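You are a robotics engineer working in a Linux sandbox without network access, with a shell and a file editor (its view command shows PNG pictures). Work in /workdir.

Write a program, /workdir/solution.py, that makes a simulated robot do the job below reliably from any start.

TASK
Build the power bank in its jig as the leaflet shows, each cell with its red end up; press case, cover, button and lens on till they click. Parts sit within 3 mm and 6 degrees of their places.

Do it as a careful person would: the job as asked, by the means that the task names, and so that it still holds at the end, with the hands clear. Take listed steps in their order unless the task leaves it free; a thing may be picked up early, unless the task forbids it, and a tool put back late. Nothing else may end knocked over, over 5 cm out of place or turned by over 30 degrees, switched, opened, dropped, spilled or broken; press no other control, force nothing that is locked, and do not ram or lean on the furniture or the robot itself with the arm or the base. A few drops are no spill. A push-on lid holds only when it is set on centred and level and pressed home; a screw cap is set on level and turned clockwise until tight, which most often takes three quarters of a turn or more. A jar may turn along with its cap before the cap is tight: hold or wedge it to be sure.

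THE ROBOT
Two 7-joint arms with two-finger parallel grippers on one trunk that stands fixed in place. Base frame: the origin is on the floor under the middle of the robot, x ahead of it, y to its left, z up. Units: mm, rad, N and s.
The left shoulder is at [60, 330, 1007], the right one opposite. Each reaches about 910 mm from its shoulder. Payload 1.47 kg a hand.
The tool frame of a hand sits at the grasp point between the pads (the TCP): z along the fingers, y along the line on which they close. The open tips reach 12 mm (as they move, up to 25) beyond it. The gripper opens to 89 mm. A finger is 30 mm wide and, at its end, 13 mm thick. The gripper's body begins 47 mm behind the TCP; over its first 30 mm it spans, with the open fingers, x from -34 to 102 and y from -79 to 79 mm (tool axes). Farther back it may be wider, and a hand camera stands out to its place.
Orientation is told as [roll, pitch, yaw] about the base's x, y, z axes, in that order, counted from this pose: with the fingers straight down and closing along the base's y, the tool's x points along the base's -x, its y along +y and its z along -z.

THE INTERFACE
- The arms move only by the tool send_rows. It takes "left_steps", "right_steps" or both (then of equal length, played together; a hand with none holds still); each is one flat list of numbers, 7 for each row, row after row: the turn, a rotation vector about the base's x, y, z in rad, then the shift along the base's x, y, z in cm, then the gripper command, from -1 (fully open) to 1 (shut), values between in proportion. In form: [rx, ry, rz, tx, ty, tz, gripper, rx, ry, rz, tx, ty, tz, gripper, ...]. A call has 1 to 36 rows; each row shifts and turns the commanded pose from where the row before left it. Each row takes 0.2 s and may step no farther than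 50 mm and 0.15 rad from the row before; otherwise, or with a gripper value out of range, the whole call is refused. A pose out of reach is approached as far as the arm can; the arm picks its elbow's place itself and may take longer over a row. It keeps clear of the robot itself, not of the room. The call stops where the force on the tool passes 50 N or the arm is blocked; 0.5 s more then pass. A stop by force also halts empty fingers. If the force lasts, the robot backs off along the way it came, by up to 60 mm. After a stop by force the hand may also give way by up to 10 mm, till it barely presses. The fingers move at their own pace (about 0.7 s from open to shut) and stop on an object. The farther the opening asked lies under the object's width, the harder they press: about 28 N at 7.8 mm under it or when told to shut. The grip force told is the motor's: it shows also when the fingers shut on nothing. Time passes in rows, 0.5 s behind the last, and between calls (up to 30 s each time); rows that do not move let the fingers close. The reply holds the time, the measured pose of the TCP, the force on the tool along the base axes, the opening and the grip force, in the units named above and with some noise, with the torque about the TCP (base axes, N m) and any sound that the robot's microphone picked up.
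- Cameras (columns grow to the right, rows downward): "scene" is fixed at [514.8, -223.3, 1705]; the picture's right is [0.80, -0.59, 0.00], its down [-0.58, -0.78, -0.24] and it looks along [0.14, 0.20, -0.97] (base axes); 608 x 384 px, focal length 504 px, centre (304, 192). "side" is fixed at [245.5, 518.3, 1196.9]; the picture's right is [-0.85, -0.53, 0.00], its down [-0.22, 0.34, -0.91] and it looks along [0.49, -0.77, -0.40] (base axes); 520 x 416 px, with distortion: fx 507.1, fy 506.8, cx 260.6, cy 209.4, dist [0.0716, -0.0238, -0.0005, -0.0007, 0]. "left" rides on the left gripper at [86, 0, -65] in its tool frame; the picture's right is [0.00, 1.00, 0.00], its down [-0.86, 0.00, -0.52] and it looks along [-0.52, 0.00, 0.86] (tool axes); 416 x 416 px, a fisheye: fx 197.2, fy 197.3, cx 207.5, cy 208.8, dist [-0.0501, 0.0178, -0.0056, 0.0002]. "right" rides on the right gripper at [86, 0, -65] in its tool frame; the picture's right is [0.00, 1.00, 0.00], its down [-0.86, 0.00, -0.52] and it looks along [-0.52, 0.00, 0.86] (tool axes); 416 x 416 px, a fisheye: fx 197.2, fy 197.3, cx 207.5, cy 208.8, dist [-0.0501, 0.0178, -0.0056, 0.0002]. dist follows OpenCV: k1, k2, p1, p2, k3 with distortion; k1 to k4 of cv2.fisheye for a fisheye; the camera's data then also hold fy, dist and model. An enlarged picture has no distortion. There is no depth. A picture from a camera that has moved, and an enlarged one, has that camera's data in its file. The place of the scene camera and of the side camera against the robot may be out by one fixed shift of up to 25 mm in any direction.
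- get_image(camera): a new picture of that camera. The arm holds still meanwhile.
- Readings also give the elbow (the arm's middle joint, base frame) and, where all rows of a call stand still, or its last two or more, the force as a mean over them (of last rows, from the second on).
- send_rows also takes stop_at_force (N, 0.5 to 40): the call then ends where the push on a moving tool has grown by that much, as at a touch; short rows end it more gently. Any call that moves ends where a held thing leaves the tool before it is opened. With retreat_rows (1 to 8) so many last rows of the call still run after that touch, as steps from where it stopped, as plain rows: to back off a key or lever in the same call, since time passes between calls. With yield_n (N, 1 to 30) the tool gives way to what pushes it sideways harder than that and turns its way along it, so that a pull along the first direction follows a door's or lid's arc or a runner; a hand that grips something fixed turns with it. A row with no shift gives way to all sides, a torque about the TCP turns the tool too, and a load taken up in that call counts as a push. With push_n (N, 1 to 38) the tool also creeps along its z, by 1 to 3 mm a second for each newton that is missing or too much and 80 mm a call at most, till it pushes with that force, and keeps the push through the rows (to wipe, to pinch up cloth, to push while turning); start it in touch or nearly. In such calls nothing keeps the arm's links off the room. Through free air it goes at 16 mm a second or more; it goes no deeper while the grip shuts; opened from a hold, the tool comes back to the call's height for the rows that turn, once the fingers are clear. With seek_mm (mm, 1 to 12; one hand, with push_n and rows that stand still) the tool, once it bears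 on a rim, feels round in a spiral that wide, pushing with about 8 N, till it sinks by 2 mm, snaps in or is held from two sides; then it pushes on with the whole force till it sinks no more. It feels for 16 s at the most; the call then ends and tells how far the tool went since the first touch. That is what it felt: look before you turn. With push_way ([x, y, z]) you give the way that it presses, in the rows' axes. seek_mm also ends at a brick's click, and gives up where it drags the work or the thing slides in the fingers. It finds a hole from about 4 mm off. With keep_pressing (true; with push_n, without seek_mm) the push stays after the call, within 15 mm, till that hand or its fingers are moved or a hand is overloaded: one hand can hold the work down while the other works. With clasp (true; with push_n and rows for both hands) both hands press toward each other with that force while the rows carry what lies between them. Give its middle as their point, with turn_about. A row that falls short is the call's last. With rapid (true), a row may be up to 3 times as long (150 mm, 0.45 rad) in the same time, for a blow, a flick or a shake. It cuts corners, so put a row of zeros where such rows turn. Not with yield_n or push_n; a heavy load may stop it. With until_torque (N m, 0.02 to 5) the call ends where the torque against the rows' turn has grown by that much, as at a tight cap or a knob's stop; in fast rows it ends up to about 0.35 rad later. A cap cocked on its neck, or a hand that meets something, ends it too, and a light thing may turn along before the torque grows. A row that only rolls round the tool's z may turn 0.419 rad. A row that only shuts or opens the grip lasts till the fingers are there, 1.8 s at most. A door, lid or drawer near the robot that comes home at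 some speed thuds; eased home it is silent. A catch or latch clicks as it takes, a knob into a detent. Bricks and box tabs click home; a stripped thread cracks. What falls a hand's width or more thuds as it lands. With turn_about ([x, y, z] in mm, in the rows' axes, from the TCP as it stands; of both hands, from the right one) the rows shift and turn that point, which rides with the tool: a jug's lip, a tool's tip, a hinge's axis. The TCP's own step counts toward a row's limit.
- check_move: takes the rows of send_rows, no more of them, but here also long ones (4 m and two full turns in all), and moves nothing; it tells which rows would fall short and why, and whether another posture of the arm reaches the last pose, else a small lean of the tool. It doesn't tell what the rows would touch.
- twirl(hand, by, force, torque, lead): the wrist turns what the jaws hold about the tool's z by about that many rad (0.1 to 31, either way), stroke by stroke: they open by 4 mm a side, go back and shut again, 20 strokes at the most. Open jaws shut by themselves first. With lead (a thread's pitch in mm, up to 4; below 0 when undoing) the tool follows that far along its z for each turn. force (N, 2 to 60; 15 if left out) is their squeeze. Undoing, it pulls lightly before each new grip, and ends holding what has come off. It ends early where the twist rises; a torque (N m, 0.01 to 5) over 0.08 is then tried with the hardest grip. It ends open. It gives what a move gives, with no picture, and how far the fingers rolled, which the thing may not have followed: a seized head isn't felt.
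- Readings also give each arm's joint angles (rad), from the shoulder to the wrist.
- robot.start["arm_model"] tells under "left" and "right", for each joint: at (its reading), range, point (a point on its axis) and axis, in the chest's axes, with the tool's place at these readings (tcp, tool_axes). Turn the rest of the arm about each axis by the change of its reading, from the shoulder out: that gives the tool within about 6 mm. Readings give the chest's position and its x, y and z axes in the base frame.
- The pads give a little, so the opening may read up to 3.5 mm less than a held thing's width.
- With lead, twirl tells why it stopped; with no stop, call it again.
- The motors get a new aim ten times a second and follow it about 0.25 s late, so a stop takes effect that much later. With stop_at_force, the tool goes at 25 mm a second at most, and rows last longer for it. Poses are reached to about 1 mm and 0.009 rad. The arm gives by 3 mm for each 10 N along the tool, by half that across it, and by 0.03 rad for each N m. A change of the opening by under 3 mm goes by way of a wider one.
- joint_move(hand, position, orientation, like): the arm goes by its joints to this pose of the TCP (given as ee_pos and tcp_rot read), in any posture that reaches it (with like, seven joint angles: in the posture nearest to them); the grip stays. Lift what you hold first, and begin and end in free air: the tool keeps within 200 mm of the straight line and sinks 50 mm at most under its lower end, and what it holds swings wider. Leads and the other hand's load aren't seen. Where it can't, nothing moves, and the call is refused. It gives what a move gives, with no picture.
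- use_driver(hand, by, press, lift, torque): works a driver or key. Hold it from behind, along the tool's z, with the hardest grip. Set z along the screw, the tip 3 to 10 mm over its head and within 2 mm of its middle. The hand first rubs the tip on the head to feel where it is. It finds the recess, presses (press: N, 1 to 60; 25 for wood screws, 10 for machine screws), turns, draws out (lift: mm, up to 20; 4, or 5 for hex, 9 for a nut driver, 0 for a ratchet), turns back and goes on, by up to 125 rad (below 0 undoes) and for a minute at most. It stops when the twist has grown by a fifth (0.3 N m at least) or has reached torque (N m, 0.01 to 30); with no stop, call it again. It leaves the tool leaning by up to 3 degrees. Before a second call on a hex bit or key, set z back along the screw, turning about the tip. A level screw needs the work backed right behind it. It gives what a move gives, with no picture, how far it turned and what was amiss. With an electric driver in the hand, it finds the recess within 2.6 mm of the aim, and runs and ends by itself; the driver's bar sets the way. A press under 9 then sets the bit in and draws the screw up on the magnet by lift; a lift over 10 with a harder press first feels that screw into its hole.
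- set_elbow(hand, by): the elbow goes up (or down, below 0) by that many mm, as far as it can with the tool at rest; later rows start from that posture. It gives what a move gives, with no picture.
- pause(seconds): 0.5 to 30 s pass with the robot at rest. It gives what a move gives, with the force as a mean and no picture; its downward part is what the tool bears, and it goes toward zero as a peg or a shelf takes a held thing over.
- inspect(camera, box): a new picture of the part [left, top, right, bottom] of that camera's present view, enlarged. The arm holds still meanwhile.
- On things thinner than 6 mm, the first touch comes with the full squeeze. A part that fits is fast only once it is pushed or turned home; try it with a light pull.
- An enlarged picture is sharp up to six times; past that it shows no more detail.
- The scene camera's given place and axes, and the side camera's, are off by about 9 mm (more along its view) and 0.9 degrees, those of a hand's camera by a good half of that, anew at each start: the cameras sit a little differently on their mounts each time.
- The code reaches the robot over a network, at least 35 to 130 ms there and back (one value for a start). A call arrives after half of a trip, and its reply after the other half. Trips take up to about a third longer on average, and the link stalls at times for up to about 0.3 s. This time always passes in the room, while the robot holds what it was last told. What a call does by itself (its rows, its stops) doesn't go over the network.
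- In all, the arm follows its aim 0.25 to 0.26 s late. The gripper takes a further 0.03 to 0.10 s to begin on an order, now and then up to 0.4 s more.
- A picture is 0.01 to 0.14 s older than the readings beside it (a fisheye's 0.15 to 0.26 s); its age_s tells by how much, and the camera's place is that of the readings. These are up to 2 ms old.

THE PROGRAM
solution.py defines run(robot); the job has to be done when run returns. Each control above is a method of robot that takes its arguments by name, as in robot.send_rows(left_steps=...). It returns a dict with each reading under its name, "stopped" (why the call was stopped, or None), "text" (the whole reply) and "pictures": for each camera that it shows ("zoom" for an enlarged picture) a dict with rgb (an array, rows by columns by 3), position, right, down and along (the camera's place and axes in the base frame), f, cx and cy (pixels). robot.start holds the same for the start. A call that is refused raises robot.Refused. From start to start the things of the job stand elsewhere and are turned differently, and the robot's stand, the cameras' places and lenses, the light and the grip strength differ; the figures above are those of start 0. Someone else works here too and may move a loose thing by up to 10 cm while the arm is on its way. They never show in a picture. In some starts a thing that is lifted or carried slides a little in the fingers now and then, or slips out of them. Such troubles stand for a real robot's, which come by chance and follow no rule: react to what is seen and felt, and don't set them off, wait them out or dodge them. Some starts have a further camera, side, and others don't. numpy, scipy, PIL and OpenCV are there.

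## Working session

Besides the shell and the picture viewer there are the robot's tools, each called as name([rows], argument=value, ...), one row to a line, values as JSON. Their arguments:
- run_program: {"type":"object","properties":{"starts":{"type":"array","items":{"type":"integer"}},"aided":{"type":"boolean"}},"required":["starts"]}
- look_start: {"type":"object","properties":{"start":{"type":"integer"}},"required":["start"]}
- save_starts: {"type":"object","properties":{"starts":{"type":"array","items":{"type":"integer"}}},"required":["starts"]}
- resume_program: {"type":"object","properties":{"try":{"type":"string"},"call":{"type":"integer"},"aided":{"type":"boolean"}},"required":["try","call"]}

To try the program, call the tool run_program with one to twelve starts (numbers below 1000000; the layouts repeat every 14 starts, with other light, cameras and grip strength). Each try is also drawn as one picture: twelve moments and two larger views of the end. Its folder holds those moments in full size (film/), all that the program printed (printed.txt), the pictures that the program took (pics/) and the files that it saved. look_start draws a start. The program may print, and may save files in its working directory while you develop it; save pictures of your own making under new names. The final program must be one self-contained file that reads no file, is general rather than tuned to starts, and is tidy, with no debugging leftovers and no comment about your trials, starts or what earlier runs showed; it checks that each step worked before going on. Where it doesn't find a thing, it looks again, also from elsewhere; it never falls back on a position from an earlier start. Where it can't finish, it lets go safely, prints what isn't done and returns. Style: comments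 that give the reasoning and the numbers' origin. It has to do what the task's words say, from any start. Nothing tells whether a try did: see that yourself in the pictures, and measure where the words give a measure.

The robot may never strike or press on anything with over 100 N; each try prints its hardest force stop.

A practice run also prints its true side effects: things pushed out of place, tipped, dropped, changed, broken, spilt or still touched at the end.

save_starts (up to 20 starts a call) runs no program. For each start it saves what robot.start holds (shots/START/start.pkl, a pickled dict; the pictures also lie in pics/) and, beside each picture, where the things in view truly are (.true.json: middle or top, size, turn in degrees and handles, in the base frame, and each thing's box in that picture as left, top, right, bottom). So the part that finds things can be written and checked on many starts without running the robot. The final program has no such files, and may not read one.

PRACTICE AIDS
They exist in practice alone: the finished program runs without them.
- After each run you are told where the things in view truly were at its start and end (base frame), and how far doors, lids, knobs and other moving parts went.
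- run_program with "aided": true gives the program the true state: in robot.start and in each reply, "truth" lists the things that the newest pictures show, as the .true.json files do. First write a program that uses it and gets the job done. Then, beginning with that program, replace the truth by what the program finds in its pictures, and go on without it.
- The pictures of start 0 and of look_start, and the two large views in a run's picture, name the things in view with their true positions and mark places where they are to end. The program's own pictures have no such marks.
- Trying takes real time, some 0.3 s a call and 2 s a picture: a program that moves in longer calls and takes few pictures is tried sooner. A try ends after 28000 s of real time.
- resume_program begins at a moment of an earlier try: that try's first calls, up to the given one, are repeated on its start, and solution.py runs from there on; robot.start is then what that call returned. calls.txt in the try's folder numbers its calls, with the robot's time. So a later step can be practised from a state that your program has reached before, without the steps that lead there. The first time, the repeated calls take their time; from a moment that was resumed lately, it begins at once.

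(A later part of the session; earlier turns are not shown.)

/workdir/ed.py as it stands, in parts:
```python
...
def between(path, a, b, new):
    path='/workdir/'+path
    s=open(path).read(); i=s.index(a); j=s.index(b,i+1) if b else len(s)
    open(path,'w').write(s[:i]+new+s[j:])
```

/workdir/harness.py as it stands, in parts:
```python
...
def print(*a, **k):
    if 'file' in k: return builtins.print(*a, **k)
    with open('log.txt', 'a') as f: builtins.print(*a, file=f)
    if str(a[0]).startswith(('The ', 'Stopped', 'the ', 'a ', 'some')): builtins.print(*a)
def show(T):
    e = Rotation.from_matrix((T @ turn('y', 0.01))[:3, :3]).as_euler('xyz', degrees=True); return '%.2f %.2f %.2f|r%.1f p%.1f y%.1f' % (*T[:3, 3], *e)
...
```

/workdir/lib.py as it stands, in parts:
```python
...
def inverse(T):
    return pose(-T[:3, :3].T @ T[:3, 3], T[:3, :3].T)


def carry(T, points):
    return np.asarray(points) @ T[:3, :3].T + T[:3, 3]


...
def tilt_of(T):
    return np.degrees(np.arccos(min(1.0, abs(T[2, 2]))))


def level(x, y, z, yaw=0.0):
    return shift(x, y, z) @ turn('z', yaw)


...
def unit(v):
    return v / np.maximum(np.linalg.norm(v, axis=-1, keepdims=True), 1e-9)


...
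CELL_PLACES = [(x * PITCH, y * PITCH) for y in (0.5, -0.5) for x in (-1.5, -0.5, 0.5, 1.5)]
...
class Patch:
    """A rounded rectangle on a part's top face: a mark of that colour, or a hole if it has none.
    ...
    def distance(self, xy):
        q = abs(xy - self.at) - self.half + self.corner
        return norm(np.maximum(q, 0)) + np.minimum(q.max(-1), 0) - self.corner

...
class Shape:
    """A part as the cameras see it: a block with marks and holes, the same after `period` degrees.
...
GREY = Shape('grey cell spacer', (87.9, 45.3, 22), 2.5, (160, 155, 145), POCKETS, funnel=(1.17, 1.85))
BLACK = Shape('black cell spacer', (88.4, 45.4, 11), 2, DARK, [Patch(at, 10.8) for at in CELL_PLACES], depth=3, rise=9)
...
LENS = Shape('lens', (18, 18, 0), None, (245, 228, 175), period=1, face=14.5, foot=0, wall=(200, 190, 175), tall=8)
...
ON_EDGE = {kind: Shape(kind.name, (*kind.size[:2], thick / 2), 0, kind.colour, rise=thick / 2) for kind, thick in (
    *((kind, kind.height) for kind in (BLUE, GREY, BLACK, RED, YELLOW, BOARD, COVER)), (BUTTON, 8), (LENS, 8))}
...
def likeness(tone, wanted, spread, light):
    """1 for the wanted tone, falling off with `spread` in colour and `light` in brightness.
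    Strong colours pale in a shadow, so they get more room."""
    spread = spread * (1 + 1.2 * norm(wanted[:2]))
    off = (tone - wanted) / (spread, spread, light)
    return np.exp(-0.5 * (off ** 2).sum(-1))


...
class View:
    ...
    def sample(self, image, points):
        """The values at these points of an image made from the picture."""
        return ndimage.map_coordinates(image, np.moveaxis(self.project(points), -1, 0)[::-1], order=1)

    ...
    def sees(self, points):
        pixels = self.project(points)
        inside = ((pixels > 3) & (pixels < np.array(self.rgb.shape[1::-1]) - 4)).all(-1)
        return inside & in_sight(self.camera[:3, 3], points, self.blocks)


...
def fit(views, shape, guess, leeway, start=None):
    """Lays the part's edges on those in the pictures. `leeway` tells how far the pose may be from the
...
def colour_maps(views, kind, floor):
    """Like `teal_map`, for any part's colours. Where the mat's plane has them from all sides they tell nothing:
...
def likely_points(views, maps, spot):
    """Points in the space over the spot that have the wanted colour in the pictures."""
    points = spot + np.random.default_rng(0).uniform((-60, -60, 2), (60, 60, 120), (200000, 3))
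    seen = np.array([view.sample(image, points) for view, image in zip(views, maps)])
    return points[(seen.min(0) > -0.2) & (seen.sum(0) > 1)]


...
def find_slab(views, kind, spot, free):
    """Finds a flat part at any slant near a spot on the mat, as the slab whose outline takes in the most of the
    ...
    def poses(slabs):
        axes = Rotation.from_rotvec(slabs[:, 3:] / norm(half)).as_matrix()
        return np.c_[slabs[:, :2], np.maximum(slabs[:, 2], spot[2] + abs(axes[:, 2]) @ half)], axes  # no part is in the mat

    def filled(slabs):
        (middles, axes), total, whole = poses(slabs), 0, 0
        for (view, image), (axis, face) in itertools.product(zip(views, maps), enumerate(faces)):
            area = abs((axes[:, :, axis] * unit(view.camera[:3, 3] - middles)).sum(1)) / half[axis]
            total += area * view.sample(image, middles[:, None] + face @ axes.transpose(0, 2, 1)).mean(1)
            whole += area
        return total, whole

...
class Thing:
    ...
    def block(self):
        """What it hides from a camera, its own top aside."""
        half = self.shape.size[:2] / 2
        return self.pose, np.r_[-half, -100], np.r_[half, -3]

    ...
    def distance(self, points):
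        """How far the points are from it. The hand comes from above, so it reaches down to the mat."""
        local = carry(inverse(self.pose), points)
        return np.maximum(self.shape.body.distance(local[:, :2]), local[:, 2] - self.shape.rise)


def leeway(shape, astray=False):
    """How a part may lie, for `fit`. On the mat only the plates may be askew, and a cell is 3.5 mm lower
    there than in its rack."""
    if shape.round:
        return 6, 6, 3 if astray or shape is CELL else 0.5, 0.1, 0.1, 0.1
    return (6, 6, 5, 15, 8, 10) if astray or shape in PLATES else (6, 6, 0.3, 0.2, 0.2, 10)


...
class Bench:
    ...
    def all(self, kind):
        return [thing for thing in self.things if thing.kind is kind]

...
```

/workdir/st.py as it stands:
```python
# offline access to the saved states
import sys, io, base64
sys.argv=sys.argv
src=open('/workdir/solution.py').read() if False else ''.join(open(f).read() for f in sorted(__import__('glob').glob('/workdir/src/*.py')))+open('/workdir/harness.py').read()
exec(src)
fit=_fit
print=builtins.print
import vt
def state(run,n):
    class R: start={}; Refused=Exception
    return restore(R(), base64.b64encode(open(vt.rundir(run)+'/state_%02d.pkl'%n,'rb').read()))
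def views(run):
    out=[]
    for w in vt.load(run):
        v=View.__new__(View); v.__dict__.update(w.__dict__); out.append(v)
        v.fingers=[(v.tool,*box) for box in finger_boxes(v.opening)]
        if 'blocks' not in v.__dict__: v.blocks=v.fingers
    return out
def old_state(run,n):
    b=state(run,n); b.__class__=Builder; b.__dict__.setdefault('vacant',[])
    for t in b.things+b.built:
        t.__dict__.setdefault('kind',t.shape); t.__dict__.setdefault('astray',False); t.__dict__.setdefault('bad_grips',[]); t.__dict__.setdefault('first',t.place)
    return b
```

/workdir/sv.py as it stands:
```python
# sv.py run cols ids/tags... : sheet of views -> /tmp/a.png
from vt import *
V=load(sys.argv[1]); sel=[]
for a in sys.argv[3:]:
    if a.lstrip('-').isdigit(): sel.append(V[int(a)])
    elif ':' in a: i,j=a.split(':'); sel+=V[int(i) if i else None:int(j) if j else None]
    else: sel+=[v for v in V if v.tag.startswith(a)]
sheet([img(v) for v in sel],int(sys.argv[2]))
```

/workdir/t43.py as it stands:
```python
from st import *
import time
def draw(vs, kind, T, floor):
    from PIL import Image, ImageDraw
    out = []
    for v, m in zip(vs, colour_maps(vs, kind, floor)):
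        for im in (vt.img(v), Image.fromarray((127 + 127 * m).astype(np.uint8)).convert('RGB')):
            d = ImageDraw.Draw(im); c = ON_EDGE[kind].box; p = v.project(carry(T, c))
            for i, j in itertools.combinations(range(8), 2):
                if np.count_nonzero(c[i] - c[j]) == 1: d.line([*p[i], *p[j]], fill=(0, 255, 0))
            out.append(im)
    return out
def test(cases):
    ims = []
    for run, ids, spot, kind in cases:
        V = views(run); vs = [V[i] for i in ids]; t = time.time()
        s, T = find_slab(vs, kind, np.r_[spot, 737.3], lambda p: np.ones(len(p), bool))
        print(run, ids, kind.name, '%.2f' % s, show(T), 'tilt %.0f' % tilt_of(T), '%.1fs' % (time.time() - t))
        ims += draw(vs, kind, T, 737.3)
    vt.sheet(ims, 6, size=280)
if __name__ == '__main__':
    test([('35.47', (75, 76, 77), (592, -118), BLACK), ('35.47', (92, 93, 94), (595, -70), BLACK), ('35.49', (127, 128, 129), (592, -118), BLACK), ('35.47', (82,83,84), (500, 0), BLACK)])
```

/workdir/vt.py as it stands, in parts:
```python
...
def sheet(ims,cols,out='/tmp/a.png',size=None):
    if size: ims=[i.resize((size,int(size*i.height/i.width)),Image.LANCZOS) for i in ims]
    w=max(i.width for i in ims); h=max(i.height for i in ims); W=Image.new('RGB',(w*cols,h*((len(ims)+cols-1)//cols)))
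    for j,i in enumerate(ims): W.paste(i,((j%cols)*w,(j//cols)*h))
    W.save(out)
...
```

```bash
cd /workdir; for s in 57 58 60; do echo "=== $s"; grep -E 'flips|drops|FLIP|examine|rod |slab|trying|Stopped|plan Rest|flatten|closed|^== (0|1[0-7]) ' runs/037_start$s/log.txt | awk '/FLIP/{f=1} f' | cut -c1-190 | head -50; done
```

```text
=== 57
  FLIP plan True right w 46 depth 10 pitch -20 at [0. 0. 0.] tilt 20 70 583.26 -297.77 759.25|r0.0 p-0.0 y88.7 -> 583.16 -308.62 781.30|r-0.0 p-90.0 y90.0
  closed 45.7 11.7 [ 1.  -1.1  0.7] off [-0.12 -0.07 -0.2 ]
  slab 0.52 584.21 -297.10 782.62|r121.8 p86.8 y-147.8 tilt 88 views [29, 30, 31]
  slab 0.55 584.32 -298.12 782.61|r143.0 p86.4 y-126.1 tilt 87 views [32, 33, 34]
  plan Rest right cost 0.0 w 22.0 depth 12 pitch 0 at [0. 0. 0.] tilt 4 584.32 -298.12 782.61|r143.0 p86.4 y-126.1 -> 583.16 -274.05 778.08|r0.0 p50.0 y90.0
  closed 22.5 13.4 [-0.1  0.5 -0.6] off [ 0.18 -0.06  0.4 ]
  examine front 0.73 0.51 586.72 -292.28 757.64|r6.8 p1.1 y93.1 views [35, 36, 37]
  examine front 0.51 0.41 585.66 -271.03 756.98|r6.9 p1.0 y93.2 views [35, 36, 37]
  examine front 0.56 0.39 587.85 -315.02 756.27|r4.4 p-4.3 y93.6 views [35, 36, 37]
  slab 0.01 576.95 -291.36 781.85|r6.3 p87.4 y-170.3 tilt 87 views [35, 36, 37]
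  slab 0.04 654.09 -85.28 787.07|r50.4 p29.1 y74.9 tilt 56 views [38, 39, 40]
  examine front 0.34 0.18 669.60 43.54 757.00|r-23.2 p7.0 y98.6 views [42, 43, 44]
  examine front 0.34 0.23 668.36 73.65 750.45|r2.5 p23.9 y103.2 views [42, 43, 44]
  examine front 0.40 0.20 669.86 67.70 767.23|r4.4 p26.8 y100.1 views [42, 43, 44]
  slab -0.05 664.89 57.42 767.12|r-93.6 p8.8 y-79.1 tilt 86 views [42, 43, 44]
  examine front 0.33 0.17 669.30 75.67 751.09|r7.3 p-22.9 y101.1 views [48, 49, 50]
  examine front 0.32 0.18 669.43 45.22 759.89|r-21.8 p10.7 y99.1 views [48, 49, 50]
  examine front 0.41 0.24 672.52 55.79 765.91|r4.7 p-25.4 y99.5 views [48, 49, 50]
  slab -0.07 664.70 60.30 761.98|r-84.9 p-1.4 y100.8 tilt 85 views [48, 49, 50]
  examine front 0.31 0.22 824.33 -181.31 754.94|r16.8 p-0.2 y96.6 views [54, 55, 56]
  examine front 0.27 0.19 816.66 -180.48 739.54|r34.2 p-14.1 y105.7 views [54, 55, 56]
  slab -0.20 816.28 -180.93 782.15|r0.4 p-66.9 y-166.4 tilt 67 views [54, 55, 56]
Stopped: the grey cell spacer was not found. Not done: grey cell spacer, cell, black cell spacer, red contact plate, insulating plate, power board, orange case, top cover, button, lens.
=== 58
  FLIP plan True right w 46 depth 10 pitch -20 at [0. 0. 0.] tilt 20 70 566.84 -295.68 759.10|r0.0 p-0.0 y94.8 -> 566.36 -306.62 781.13|r-0.0 p-90.0 y90.0
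  closed 45.3 16.2 [0.2 0.2 0.4] off [-0.32 -0.59  0.57]
  slab 0.53 567.03 -294.90 782.19|r106.1 p87.4 y-162.7 tilt 89 views [29, 30, 31]
  slab 0.54 566.82 -296.89 782.70|r43.3 p-85.9 y47.8 tilt 87 views [32, 33, 34]
  plan Rest right cost 0.0 w 22.0 depth 12 pitch 0 at [0. 0. 0.] tilt 4 566.82 -296.89 782.70|r43.3 p-85.9 y47.8 -> 566.36 -319.18 777.91|r0.0 p-50.0 y90.0
  closed 22.7 22.0 [ 0.4 -0.1 -0.1] off [ 0.12 -0.14 -0.46]
  examine front 0.75 0.96 566.62 -290.90 758.58|r1.1 p0.2 y91.6 views [35, 36, 37]
  examine front 0.77 1.00 566.49 -291.03 759.23|r0.4 p-0.0 y91.5 views [38, 39, 40]
  closed 45.8 16.5 [-0.2 -0.3  0. ] off [ 0.47 -0.3   0.72]
  closed 18.7 24.1 [-0.2 -0.2  0.3] off [ 0.44 -0.43  0.31]
  closed 17.8 23.9 [ 0.8 -0.3  0.5] off [-0.16  0.54  0.24]
  closed 18.5 23.9 [-0.3  0.1 -0.8] off [-0.26  0.52  0.14]
  closed 18.1 24.0 [ 0.3 -0.4 -1. ] off [0.25 0.1  0.26]
  closed 18.1 24.5 [0.1 0.2 0.2] off [-0.24  0.02  0.59]
  closed 17.9 24.0 [-0.6 -0.1 -1. ] off [-0.15  0.33 -0.12]
  closed 18.2 24.6 [ 1.   0.5 -0.2] off [ 0.08 -0.42  0.13]
  closed 18.1 24.7 [-1.  -0.1 -0.1] off [ 0.17 -0.42  0.05]
  FLIP plan True left w 46 depth 7 pitch 0 at [0. 0. 0.] tilt 0 68 666.92 65.81 748.28|r-0.0 p-0.1 y103.0 -> 537.40 -117.85 782.28|r0.0 p68.0 y180.0
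  closed 45.4 19.1 [-0.4 -0.3 -1.1] off [-0.03  0.09  0.24]
== 10 black cell spacer  call 363 t 739 view 73
  examine front 0.27 0.04 478.08 -67.92 734.99|r-12.1 p-0.4 y90.1 views [73, 74, 75]
  examine front 0.27 0.17 567.11 -119.04 747.54|r-0.5 p9.0 y-0.3 views [73, 74, 75]
  examine front 0.28 0.09 477.02 -70.59 725.22|r0.9 p-0.5 y90.0 views [73, 74, 75]
  examine FALLEN 0.25 0.15 479.04 -71.87 731.97|r-1.0 p-0.7 y89.9 views [73, 74, 75]
  slab 0.15 553.79 -119.17 792.27|r-5.3 p-59.8 y-0.8 tilt 60 views [73, 74, 75]
  examine front 0.27 0.20 568.09 -119.89 752.43|r4.2 p-1.4 y-0.9 views [76, 77, 78]
  examine front 0.25 0.17 555.92 -106.73 762.57|r7.0 p11.0 y51.4 views [76, 77, 78]
  examine front 0.23 0.14 545.76 -118.81 772.94|r12.6 p-0.4 y92.3 views [76, 77, 78]
  examine front 0.24 0.12 546.03 -128.56 751.16|r-11.5 p27.8 y98.5 views [76, 77, 78]
  slab 0.15 563.51 -113.56 791.78|r169.9 p-47.8 y18.0 tilt 49 views [76, 77, 78]
  plan Rest right cost 52.349999999999994 w 11.0 depth 12 pitch 45 at [-14.7   0.    0. ] tilt 53 563.51 -113.56 791.78|r169.9 p-47.8 y18.0 -> 586.88 -307.47 774.57|r0.0 p-50.0 y150.0
  closed 5.5 0.0 [ 1.4  0.  -0.5] off [4.29 0.99 3.5 ]
the fingers did not get the black cell spacer; trying again
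  examine front 0.29 0.16 593.05 -118.12 816.60|r-0.5 p0.3 y89.6 views [79, 80, 81]
  examine front 0.25 0.24 566.31 -118.42 747.90|r-1.2 p-11.3 y-0.2 views [79, 80, 81]
  examine front 0.27 0.15 556.29 -103.13 761.41|r-0.6 p15.8 y58.8 views [79, 80, 81]
  examine front 0.24 0.14 591.15 -136.91 813.91|r-0.9 p-1.9 y89.7 views [79, 80, 81]
  slab 0.17 563.98 -123.02 802.98|r-4.9 p53.3 y167.1 tilt 53 views [79, 80, 81]
  examine front 0.28 0.16 593.79 -117.17 815.64|r-4.5 p-1.5 y90.9 views [82, 83, 84]
  examine front 0.29 0.28 558.80 -124.67 768.66|r10.9 p-35.2 y-8.1 views [82, 83, 84]
  examine front 0.26 0.18 556.33 -103.69 759.60|r9.2 p17.4 y58.4 views [82, 83, 84]
  examine front 0.24 0.15 592.83 -139.10 816.45|r-3.5 p-1.9 y88.7 views [82, 83, 84]
  slab 0.16 562.84 -113.20 791.47|r9.6 p46.1 y-162.2 tilt 47 views [82, 83, 84]
  plan Rest right cost 52.349999999999994 w 11.0 depth 12 pitch 45 at [14.7  0.   0. ] tilt 54 562.84 -113.20 791.47|r9.6 p46.1 y-162.2 -> 542.66 -295.62 774.57|r0.0 p50.0 y180.0
  closed 5.2 0.0 [-0.7  0.3  0.2] off [6.17 2.04 5.85]
the fingers did not get the black cell spacer; trying again
  examine front 0.30 0.16 589.65 -116.04 815.00|r-5.5 p-1.2 y89.3 views [85, 86, 87]
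  examine front 0.27 0.17 558.66 -103.41 764.69|r3.9 p16.4 y59.6 views [85, 86, 87]
  examine front 0.27 0.26 559.17 -128.15 768.15|r16.5 p-34.9 y-12.7 views [85, 86, 87]
  examine front 0.25 0.17 588.76 -139.60 816.65|r-7.1 p-1.3 y90.7 views [85, 86, 87]
=== 60
  FLIP plan True right w 46 depth 7 pitch -20 at [0. 0. 0.] tilt 20 70 676.28 54.78 748.50|r0.0 p0.2 y99.4 -> 589.47 -293.85 781.58|r-180.0 p90.0 y-90.0
  closed 45.5 14.7 [0.2 0.6 0.3] off [ 1.79 -0.56  0.52]
FLIP miss the right arm fell short by 10 mm
== 10 black cell spacer  call 312 t 521 view 59
  examine front 0.78 0.93 676.08 46.91 747.97|r-0.0 p0.2 y100.0 views [59, 60, 61]
  examine front 0.77 0.92 676.25 47.03 747.75|r0.1 p0.1 y100.0 views [62, 63, 64]
  closed 45.4 15.0 [ 0.4 -0.6  0.3] off [0.88 0.25 1.13]
  examine front 0.27 0.28 591.61 -122.48 805.72|r-31.0 p7.0 y110.1 views [68, 69, 70]
  slab 0.12 607.70 -90.00 772.77|r-113.3 p17.7 y-5.4 tilt 68 views [68, 69, 70]
  examine front 0.32 0.23 817.70 28.40 744.80|r15.4 p8.8 y89.6 views [72, 73, 74]
  examine front 0.33 0.13 818.07 -10.74 737.67|r-4.4 p-20.9 y94.2 views [72, 73, 74]
  examine FALLEN 0.42 0.31 819.70 7.12 744.46|r15.4 p4.3 y91.9 views [72, 73, 74]
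  examine FALLEN 0.43 0.28 820.28 6.64 743.35|r15.7 p2.4 y93.7 views [72, 73, 74]
  slab -0.55 814.61 18.91 783.37|r-21.4 p-67.8 y-163.3 tilt 69 views [72, 73, 74]
  examine front 0.36 0.25 706.92 -57.95 739.90|r3.0 p-1.3 y103.5 views [75, 76, 77]
  examine FALLEN 0.35 0.32 713.80 -55.67 740.74|r35.2 p3.7 y105.1 views [75, 76, 77]
  examine front 0.30 0.21 721.15 -119.13 741.28|r6.7 p-2.1 y103.4 views [75, 76, 77]
  examine FALLEN 0.30 0.24 722.36 -118.05 751.23|r23.9 p-16.1 y108.0 views [75, 76, 77]
  slab 0.07 595.69 -105.47 788.15|r67.1 p12.3 y166.3 tilt 68 views [75, 76, 77]
  examine front 0.37 0.21 730.59 -163.71 740.73|r2.6 p-1.9 y103.1 views [78, 79, 80]
  examine front 0.36 0.19 702.45 -173.83 753.19|r2.2 p-20.6 y100.0 views [78, 79, 80]
  examine FALLEN 0.36 0.30 738.25 -162.70 744.87|r41.5 p-6.5 y103.0 views [78, 79, 80]
  examine FALLEN 0.38 0.28 696.48 -173.31 746.60|r-28.8 p-4.7 y101.3 views [78, 79, 80]
  slab 0.01 718.21 -94.61 761.88|r-95.4 p1.8 y97.3 tilt 85 views [78, 79, 80]
  examine front 0.46 0.25 835.61 -165.71 755.08|r1.0 p0.3 y88.6 views [87, 88, 89]
  examine front 0.45 0.26 835.58 -165.77 755.02|r0.7 p0.2 y88.7 views [87, 88, 89]
  examine FALLEN 0.36 0.16 835.00 -168.08 763.25|r8.6 p-3.4 y90.5 views [87, 88, 89]
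  examine front 0.43 0.17 832.76 -169.45 752.59|r-26.6 p0.0 y88.7 views [87, 88, 89]
  slab -0.06 848.90 -167.91 759.63|r-121.5 p0.0 y89.0 tilt 59 views [87, 88, 89]
Stopped: the black cell spacer was not found. Not done: black cell spacer, red contact plate, insulating plate, power board, orange case, top cover, button, lens.
```

View /workdir/runs/037_start60/film.png

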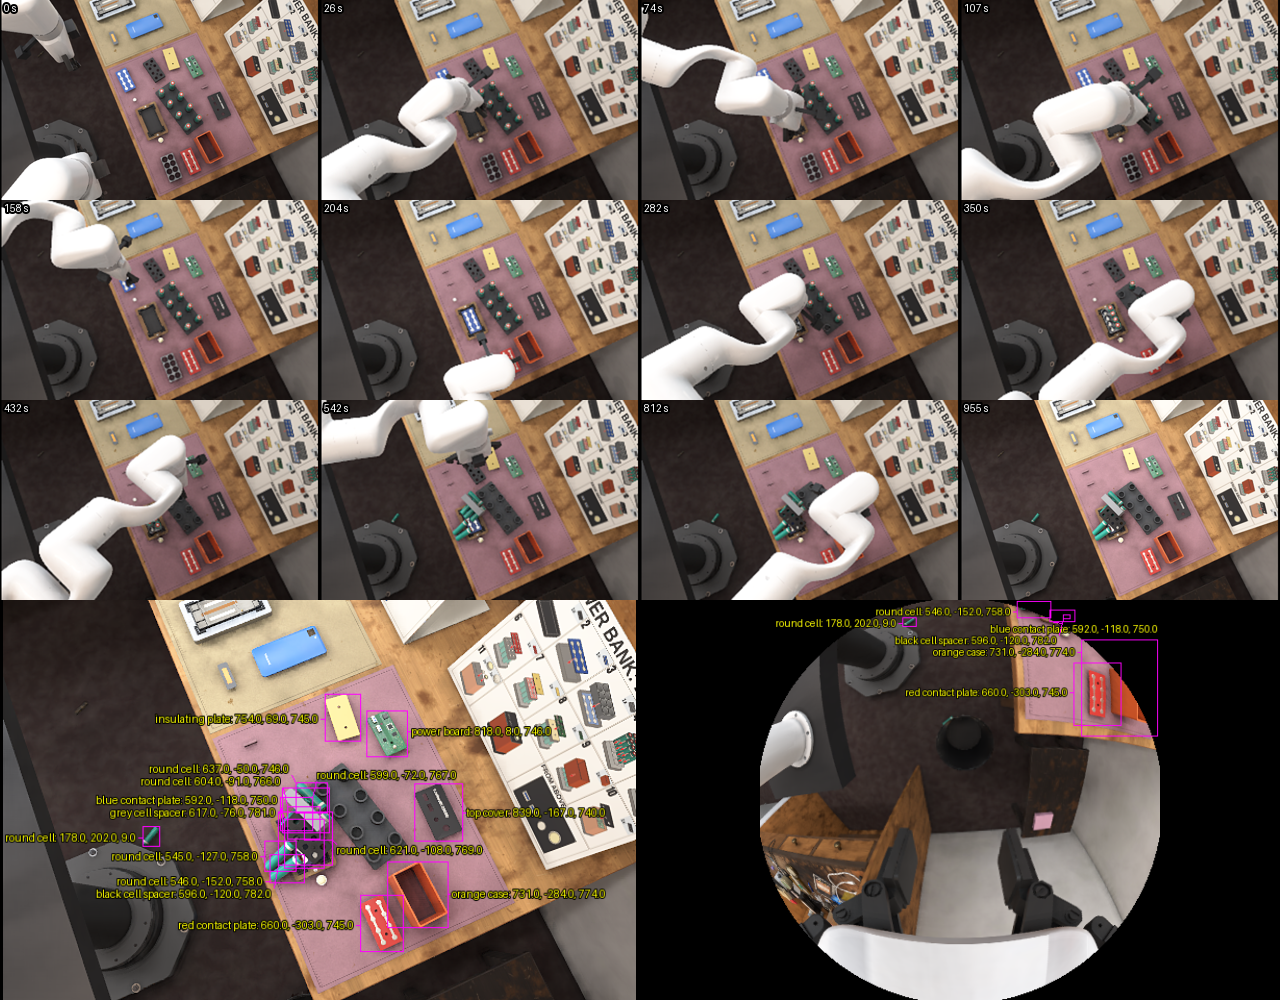

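```bash
cd /workdir && awk '$1>=300 && $1<=314' runs/037_start60/moves.txt | cut -c1-230; python3 sv.py 37.57 3 32 33 34 35 36 37
```

```text
300 495.3 right to [676.65  52.52 842.58] err [0.65 1.38 2.52] rot 0.28 w 56.2 F [-0.5 -0.4  1.3] str 625 q [0.417, 1.005, 0.091, 0.925, 0.283, 1.121, 1.754] {'pace': 40.0} 
301 498.1 right to [676.65  52.52 796.2 ] err [0.55 0.68 1.  ] rot 0.28 w 56.2 F [-0.1 -0.7 -0.1] str 623 q [0.417, 1.059, 0.094, 0.965, 0.291, 1.031, 1.723] {'pace': 5, 'force': 6} 
304 501.2 right to [676.71  52.46 786.38] err [0.09 0.34 1.22] rot 0.24 w 56.2 F [ 0.7 -0.5 -0.3] str 622 q [0.417, 1.072, 0.094, 0.97, 0.293, 1.014, 1.716] {'pace': 3, 'force': 6} 
305 504.0 right to [676.71  52.46 768.38] err [ 1.79 -0.46  0.52] rot 0.24 w 56.2 F [-0.2 -0.4  0.2] str 623 q [0.417, 1.108, 0.094, 0.958, 0.295, 0.993, 1.705] {'pace': 2, 'force': 3.5} 
307 506.9 right to [677.17  52.34 780.51] err [0.13 0.66 0.69] rot 0.16 w 45.5 F [0.7 0.2 0. ] str 623 q [0.419, 1.086, 0.094, 0.963, 0.295, 1.009, 1.712] {'pace': 5} 
308 511.5 right to [ 591.14 -273.63  802.77] err [3.76 1.93 8.63] rot 4.21 w 45.5 F [ 3.1 -0.6 15.6] str 546 q [0.829, 0.918, -0.464, 1.541, -0.649, 1.386, 2.351] {'pace': 30} 
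309 515.9 right to [678.44  51.96 786.72] err [ -3.54  -2.46 -10.42] rot 4.23 w 45.5 F [-1.   0.3  0.2] str 623 q [0.443, 1.098, 0.072, 0.937, 0.236, 1.04, 1.744] {'pace': 30} 
310 517.4 right to [674.9   49.5  737.38] err [ 0.7   0.1  32.82] rot 0.00 w 45.5 F [ 0.8  0.  -0.1] str 627 q [0.445, 1.112, 0.072, 0.929, 0.237, 1.033, 1.742] {'pace': 4, 'force': 3.5} stopped in row 4 (right hand): the force on
312 520.7 right to [674.9   49.5  877.73] err [ 1.1   0.6  -0.23] rot 0.11 w 49.9 F [-0.2 -0.1  0.4] str 634 q [0.445, 1.005, 0.061, 0.815, 0.225, 1.248, 1.796] {'pace': 15} 
313 524.8 right to [ 400.   -420.1   967.38] err [-1.    0.8   0.62] rot 0.29 w 49.9 F [-0.8  0.  -0.2] str 345 q [0.038, -0.419, -0.267, 2.431, -0.115, 1.119, 1.489] {'pace': 40.0} 
314 528.9 left to [685.92  63.52 895.32] err [1.68 2.08 1.08] rot 0.59 w 52.0 F [ 0.7  0.3 -0.2] str 619 q [0.532, 0.852, -0.243, 1.011, 0.183, 1.292, -2.03] {'pace': 40.0} 
```

View /tmp/a.png

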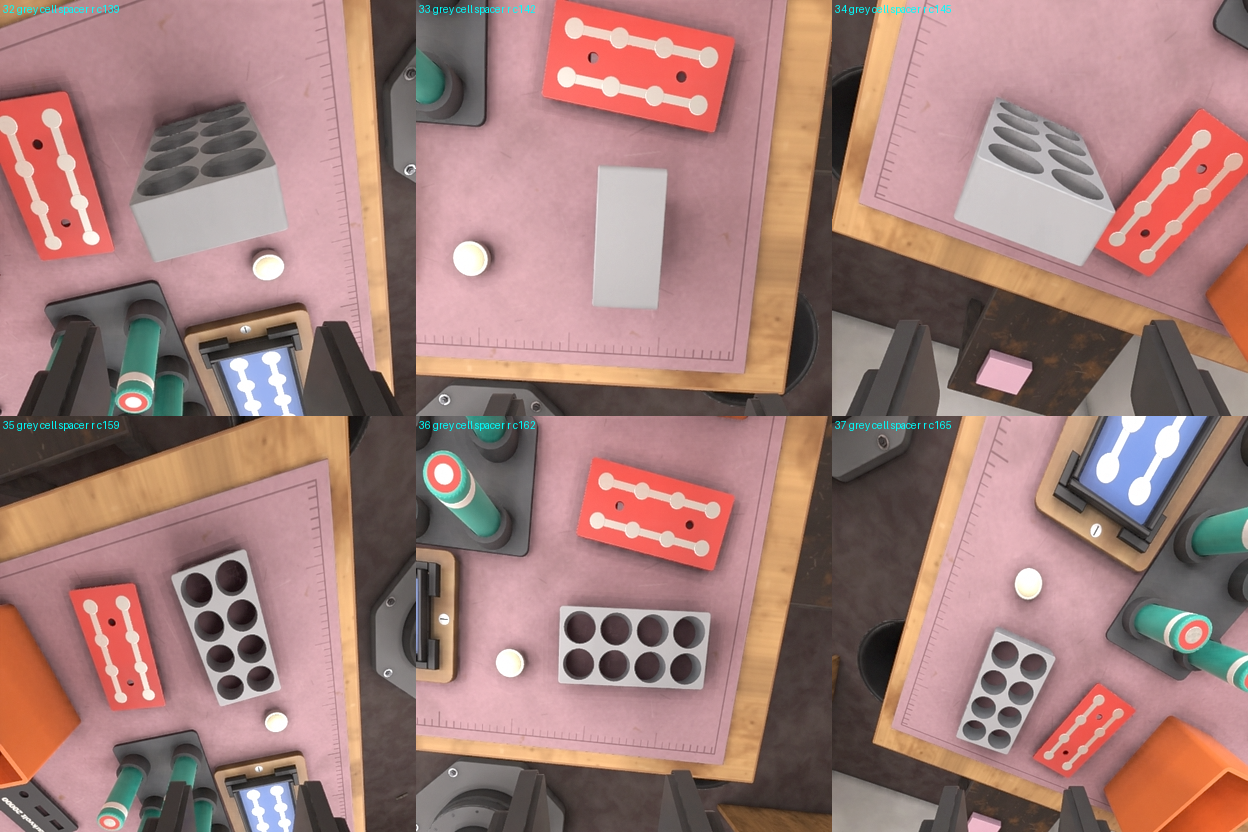

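```bash
cd /workdir; cat > t47.py <<'E'
from t43 import *
test([('37.58', (73, 74, 75), (546, -118), BLACK), ('37.58', (76, 77, 78), (553, -119), BLACK)])
V = views('37.57'); vs = [V[i] for i in (35, 36, 37)]
for d in (18.2, 18.6, 19.0):
    S = Shape(GREY.name, GREY.size, 2.5, GREY.colour, [Patch(at, d) for at in CELL_PLACES])
    T, q = fit(vs, S, level(586, -293, 759.3, 93), leeway(S, True)); print(d, q, show(T))
V = views('37.58'); vs = [V[i] for i in (35, 36, 37)]
for S in (GREY, S):
    T, q = fit(vs, S, level(566.6, -291, 759.3, 91.6), leeway(S, True)); print(q, show(T))
E
python3 t47.py
```

```text
37.58 (73, 74, 75) black cell spacer 0.12 561.29 -114.55 788.83|r173.4 p47.7 y-163.5 tilt 48 7.6s
37.58 (76, 77, 78) black cell spacer 0.15 562.88 -114.18 793.10|r-12.3 p-47.9 y13.9 tilt 49 7.3s
18.2 0.998719590268886 585.89 -292.74 758.99|r0.2 p-0.1 y93.2
18.6 1.0 585.90 -292.78 758.79|r0.3 p-0.0 y93.2
19.0 0.9910256410256411 585.94 -292.75 758.73|r1.2 p-0.1 y93.2
0.9570093457943926 566.62 -290.90 758.58|r1.1 p0.2 y91.6
0.8508825319537432 566.36 -290.73 758.63|r-1.1 p0.1 y91.6
```

View /tmp/a.png

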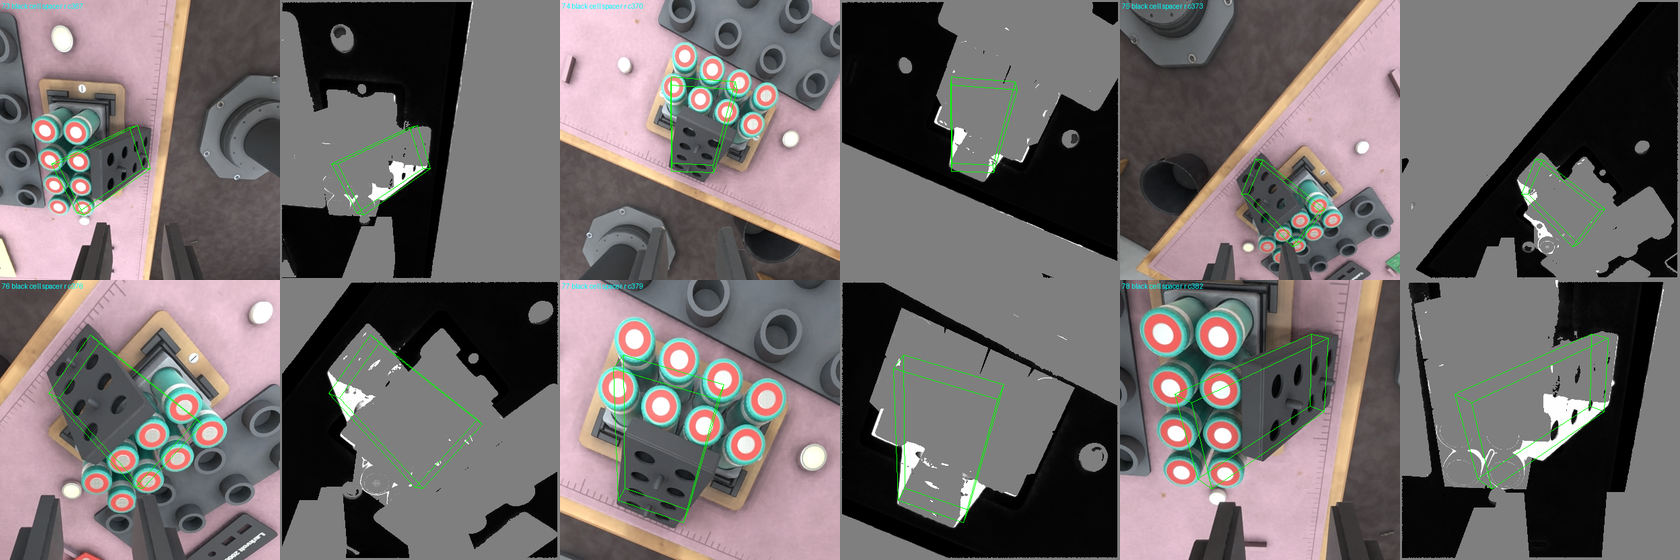

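```bash
cd /workdir && rm -rf src_037 && cp -r src src_037 && cat > e15.py <<'E'
from ed import *
V='src/20_vision.py'
between(V, 'def in_sight(', 'class View:', '''def free_run(eye, points, blocks):
    """What share of the way from the eye to each point comes before any block. A block is (pose, low corner, high corner)."""
    run = np.ones(np.shape(points)[:-1])
    for T, low, high in blocks:
        start = carry(inverse(T), eye)
        rays = (points - eye) @ T[:3, :3] + 1e-9
        a, b = (low - 1.0 - start) / rays, (high + 1.0 - start) / rays
        enter = np.maximum(np.minimum(a, b).max(-1), 0.0)
        run = np.where(enter <= np.minimum(np.maximum(a, b).min(-1), run), enter, run)
    return run


def in_sight(eye, points, blocks):
    return free_run(eye, points, blocks) >= 1


''')
E
cat ed.py
```

```text
def sub(path, old, new):
    path='/workdir/'+path
    s=open(path).read()
    assert s.count(old)==1, (path, s.count(old), old)
    open(path,'w').write(s.replace(old,new))
def between(path, a, b, new):
    path='/workdir/'+path
    s=open(path).read(); i=s.index(a); j=s.index(b,i+1) if b else len(s)
    open(path,'w').write(s[:i]+new+s[j:])
```

```bash
cd /workdir && cat >> e15.py <<'E'
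sub(V, '''    def tones(self):''', '''    def surface(self, floor):
        """For each pixel, the height at which its ray meets a block, or else the floor."""
        eye = self.camera[:3, 3]
        return eye[2] + (floor - eye[2]) * free_run(eye, self.ground(floor), self.blocks)

    def tones(self):''')
between(V, 'def colour_maps(', 'def likely_points(', '''def colour_maps(views, kind, floor):
    """Like `teal_map`, for any part's colours. Where the mat's plane has them from all sides they tell nothing:
    the rack, and the floor beyond the bench, are as dark as the black parts."""
    colours = {kind.colour} | {patch.colour for patch in kind.patches if patch.colour}
    alike = [np.max([likeness(view.tones(), tones(colour), 0.1, 0.6) for colour in colours], axis=0) for view in views]
    maps = []
    for view, own in zip(views, alike):
        ground = view.ground(floor)
        bare = np.any([other.sees(ground) & (other.sample(image, ground) < 0.04) for other, image in zip(views, alike)], axis=0)
        maps.append(np.minimum(5 * own - 1, bare) * in_sight(view.camera[:3, 3], ground, view.fingers))
    return maps


''')
between(V, '    def filled(slabs):', '    points = likely_points(views, maps, spot)\n    points = points[free', '''    def filled(slabs):
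        (middles, axes), total, whole = poses(slabs), 0, 0
        for axis, face in enumerate(faces):
            points = middles[:, None] + face @ axes.transpose(0, 2, 1)
            shown = [points[..., 2] > view.sample(surface, points) for view, surface in zip(views, surfaces)]
            for view, image, seen in zip(views, maps, shown):
                area = abs((axes[:, :, axis] * unit(view.camera[:3, 3] - middles)).sum(1)) / half[axis]
                # What no picture would show is likely inside another thing.
                total += area * np.where(seen, view.sample(image, points), -1.0 * ~np.any(shown, axis=0)).mean(1)
                whole += area
        return total, whole

''')
sub(V, '''    maps, half = colour_maps(views, kind, spot[2]), ON_EDGE[kind].box.max(0)
''', '''    maps, half = colour_maps(views, kind, spot[2]), ON_EDGE[kind].box.max(0)
    surfaces = [view.surface(spot[2] - 5) for view in views]
''')
E
python3 e15.py && cat > t48.py <<'E'
from t43 import *
def test2(cases, pic=True):
    ims = []
    for run, n, ids, spot, kind, note in cases:
        b = state(run, n); others = [t for t in b.things + b.built if t.kind is not kind]
        free = lambda p: np.all([o.distance(p) > 2 for o in others], axis=0)
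        V = views(run); vs = [V[i] for i in ids]; t = time.time()
        s, T = find_slab(vs, kind, np.r_[spot, 737.3], free)
        print(run, ids, kind.name, '%.2f' % s, show(T), 'tilt %.0f' % tilt_of(T), 'free %.2f' % free(carry(T, ON_EDGE[kind].box / 3)).mean(), '%.1fs' % (time.time() - t), note)
        ims += draw(vs, kind, T, 737.3)
    if pic: vt.sheet(ims, 6, size=260)
if __name__ == '__main__':
  test2([('37.58', 10, (73, 74, 75), (546, -118), BLACK, 'true 546 -118 781 t68'), ('37.58', 10, (76, 77, 78), (553, -119), BLACK, 'same'),
   ('35.47', 10, (75, 76, 77), (592, -118), BLACK, '597 -50 780 t53'), ('35.49', 10, (127, 128, 129), (592, -118), BLACK, '530 -44 761 t82 (outside)'),
   ('35.49', 10, (127, 128, 129), (560, -70), BLACK, '530 -44 761 t82')])
  test2([('34.40', 17, (126,127,128), (575, -310), LENS, '574 -311 747'), ('37.57', 1, (32,33,34), (584, -297), GREY, '584 -298 782'),
   ('35.47', 10, (82,83,84), (500, 0), BLACK, 'none'), ('37.57', 1, (38,39,40), (592, -118), GREY, 'none'), ('37.60', 10, (75,76,77), (700, -80), BLACK, 'none'), ('37.60', 10, (78,79,80), (720, -170), BLACK, 'none')], False)
E
python3 t48.py
```

```text
37.58 (73, 74, 75) black cell spacer 0.15 546.91 -119.87 779.99|r-177.2 p64.3 y-179.2 tilt 64 free 1.00 8.9s true 546 -118 781 t68
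37.58 (76, 77, 78) black cell spacer 0.17 547.10 -120.06 780.75|r-5.5 p-63.6 y4.2 tilt 64 free 1.00 8.6s same
35.47 (75, 76, 77) black cell spacer 0.23 596.98 -49.92 780.10|r-143.4 p-41.7 y-138.1 tilt 53 free 1.00 8.5s 597 -50 780 t53
35.49 (127, 128, 129) black cell spacer 0.00 662.23 -110.56 819.85|r37.9 p40.1 y74.1 tilt 53 free 1.00 7.8s 530 -44 761 t82 (outside)
35.49 (127, 128, 129) black cell spacer 0.15 529.53 -44.29 764.59|r-100.3 p-5.3 y-178.0 tilt 80 free 1.00 7.6s 530 -44 761 t82
34.40 (126, 127, 128) lens 0.29 574.51 -310.66 746.92|r98.1 p0.9 y-161.1 tilt 82 free 1.00 8.5s 574 -311 747
37.57 (32, 33, 34) grey cell spacer 0.55 583.86 -295.82 784.55|r32.1 p87.0 y122.6 tilt 87 free 1.00 7.6s 584 -298 782
35.47 (82, 83, 84) black cell spacer 0.04 590.83 -83.69 764.78|r-55.2 p7.7 y-81.0 tilt 56 free 0.50 7.5s none
37.57 (38, 39, 40) grey cell spacer 0.00 659.81 -72.04 907.29|r-153.3 p-34.2 y-145.3 tilt 42 free 1.00 7.0s none
37.60 (75, 76, 77) black cell spacer 0.11 622.41 -81.96 791.49|r86.2 p-15.3 y104.2 tilt 86 free 1.00 7.9s none
37.60 (78, 79, 80) black cell spacer 0.01 687.70 -84.13 811.46|r-87.3 p-49.0 y-78.4 tilt 88 free 1.00 7.5s none
```

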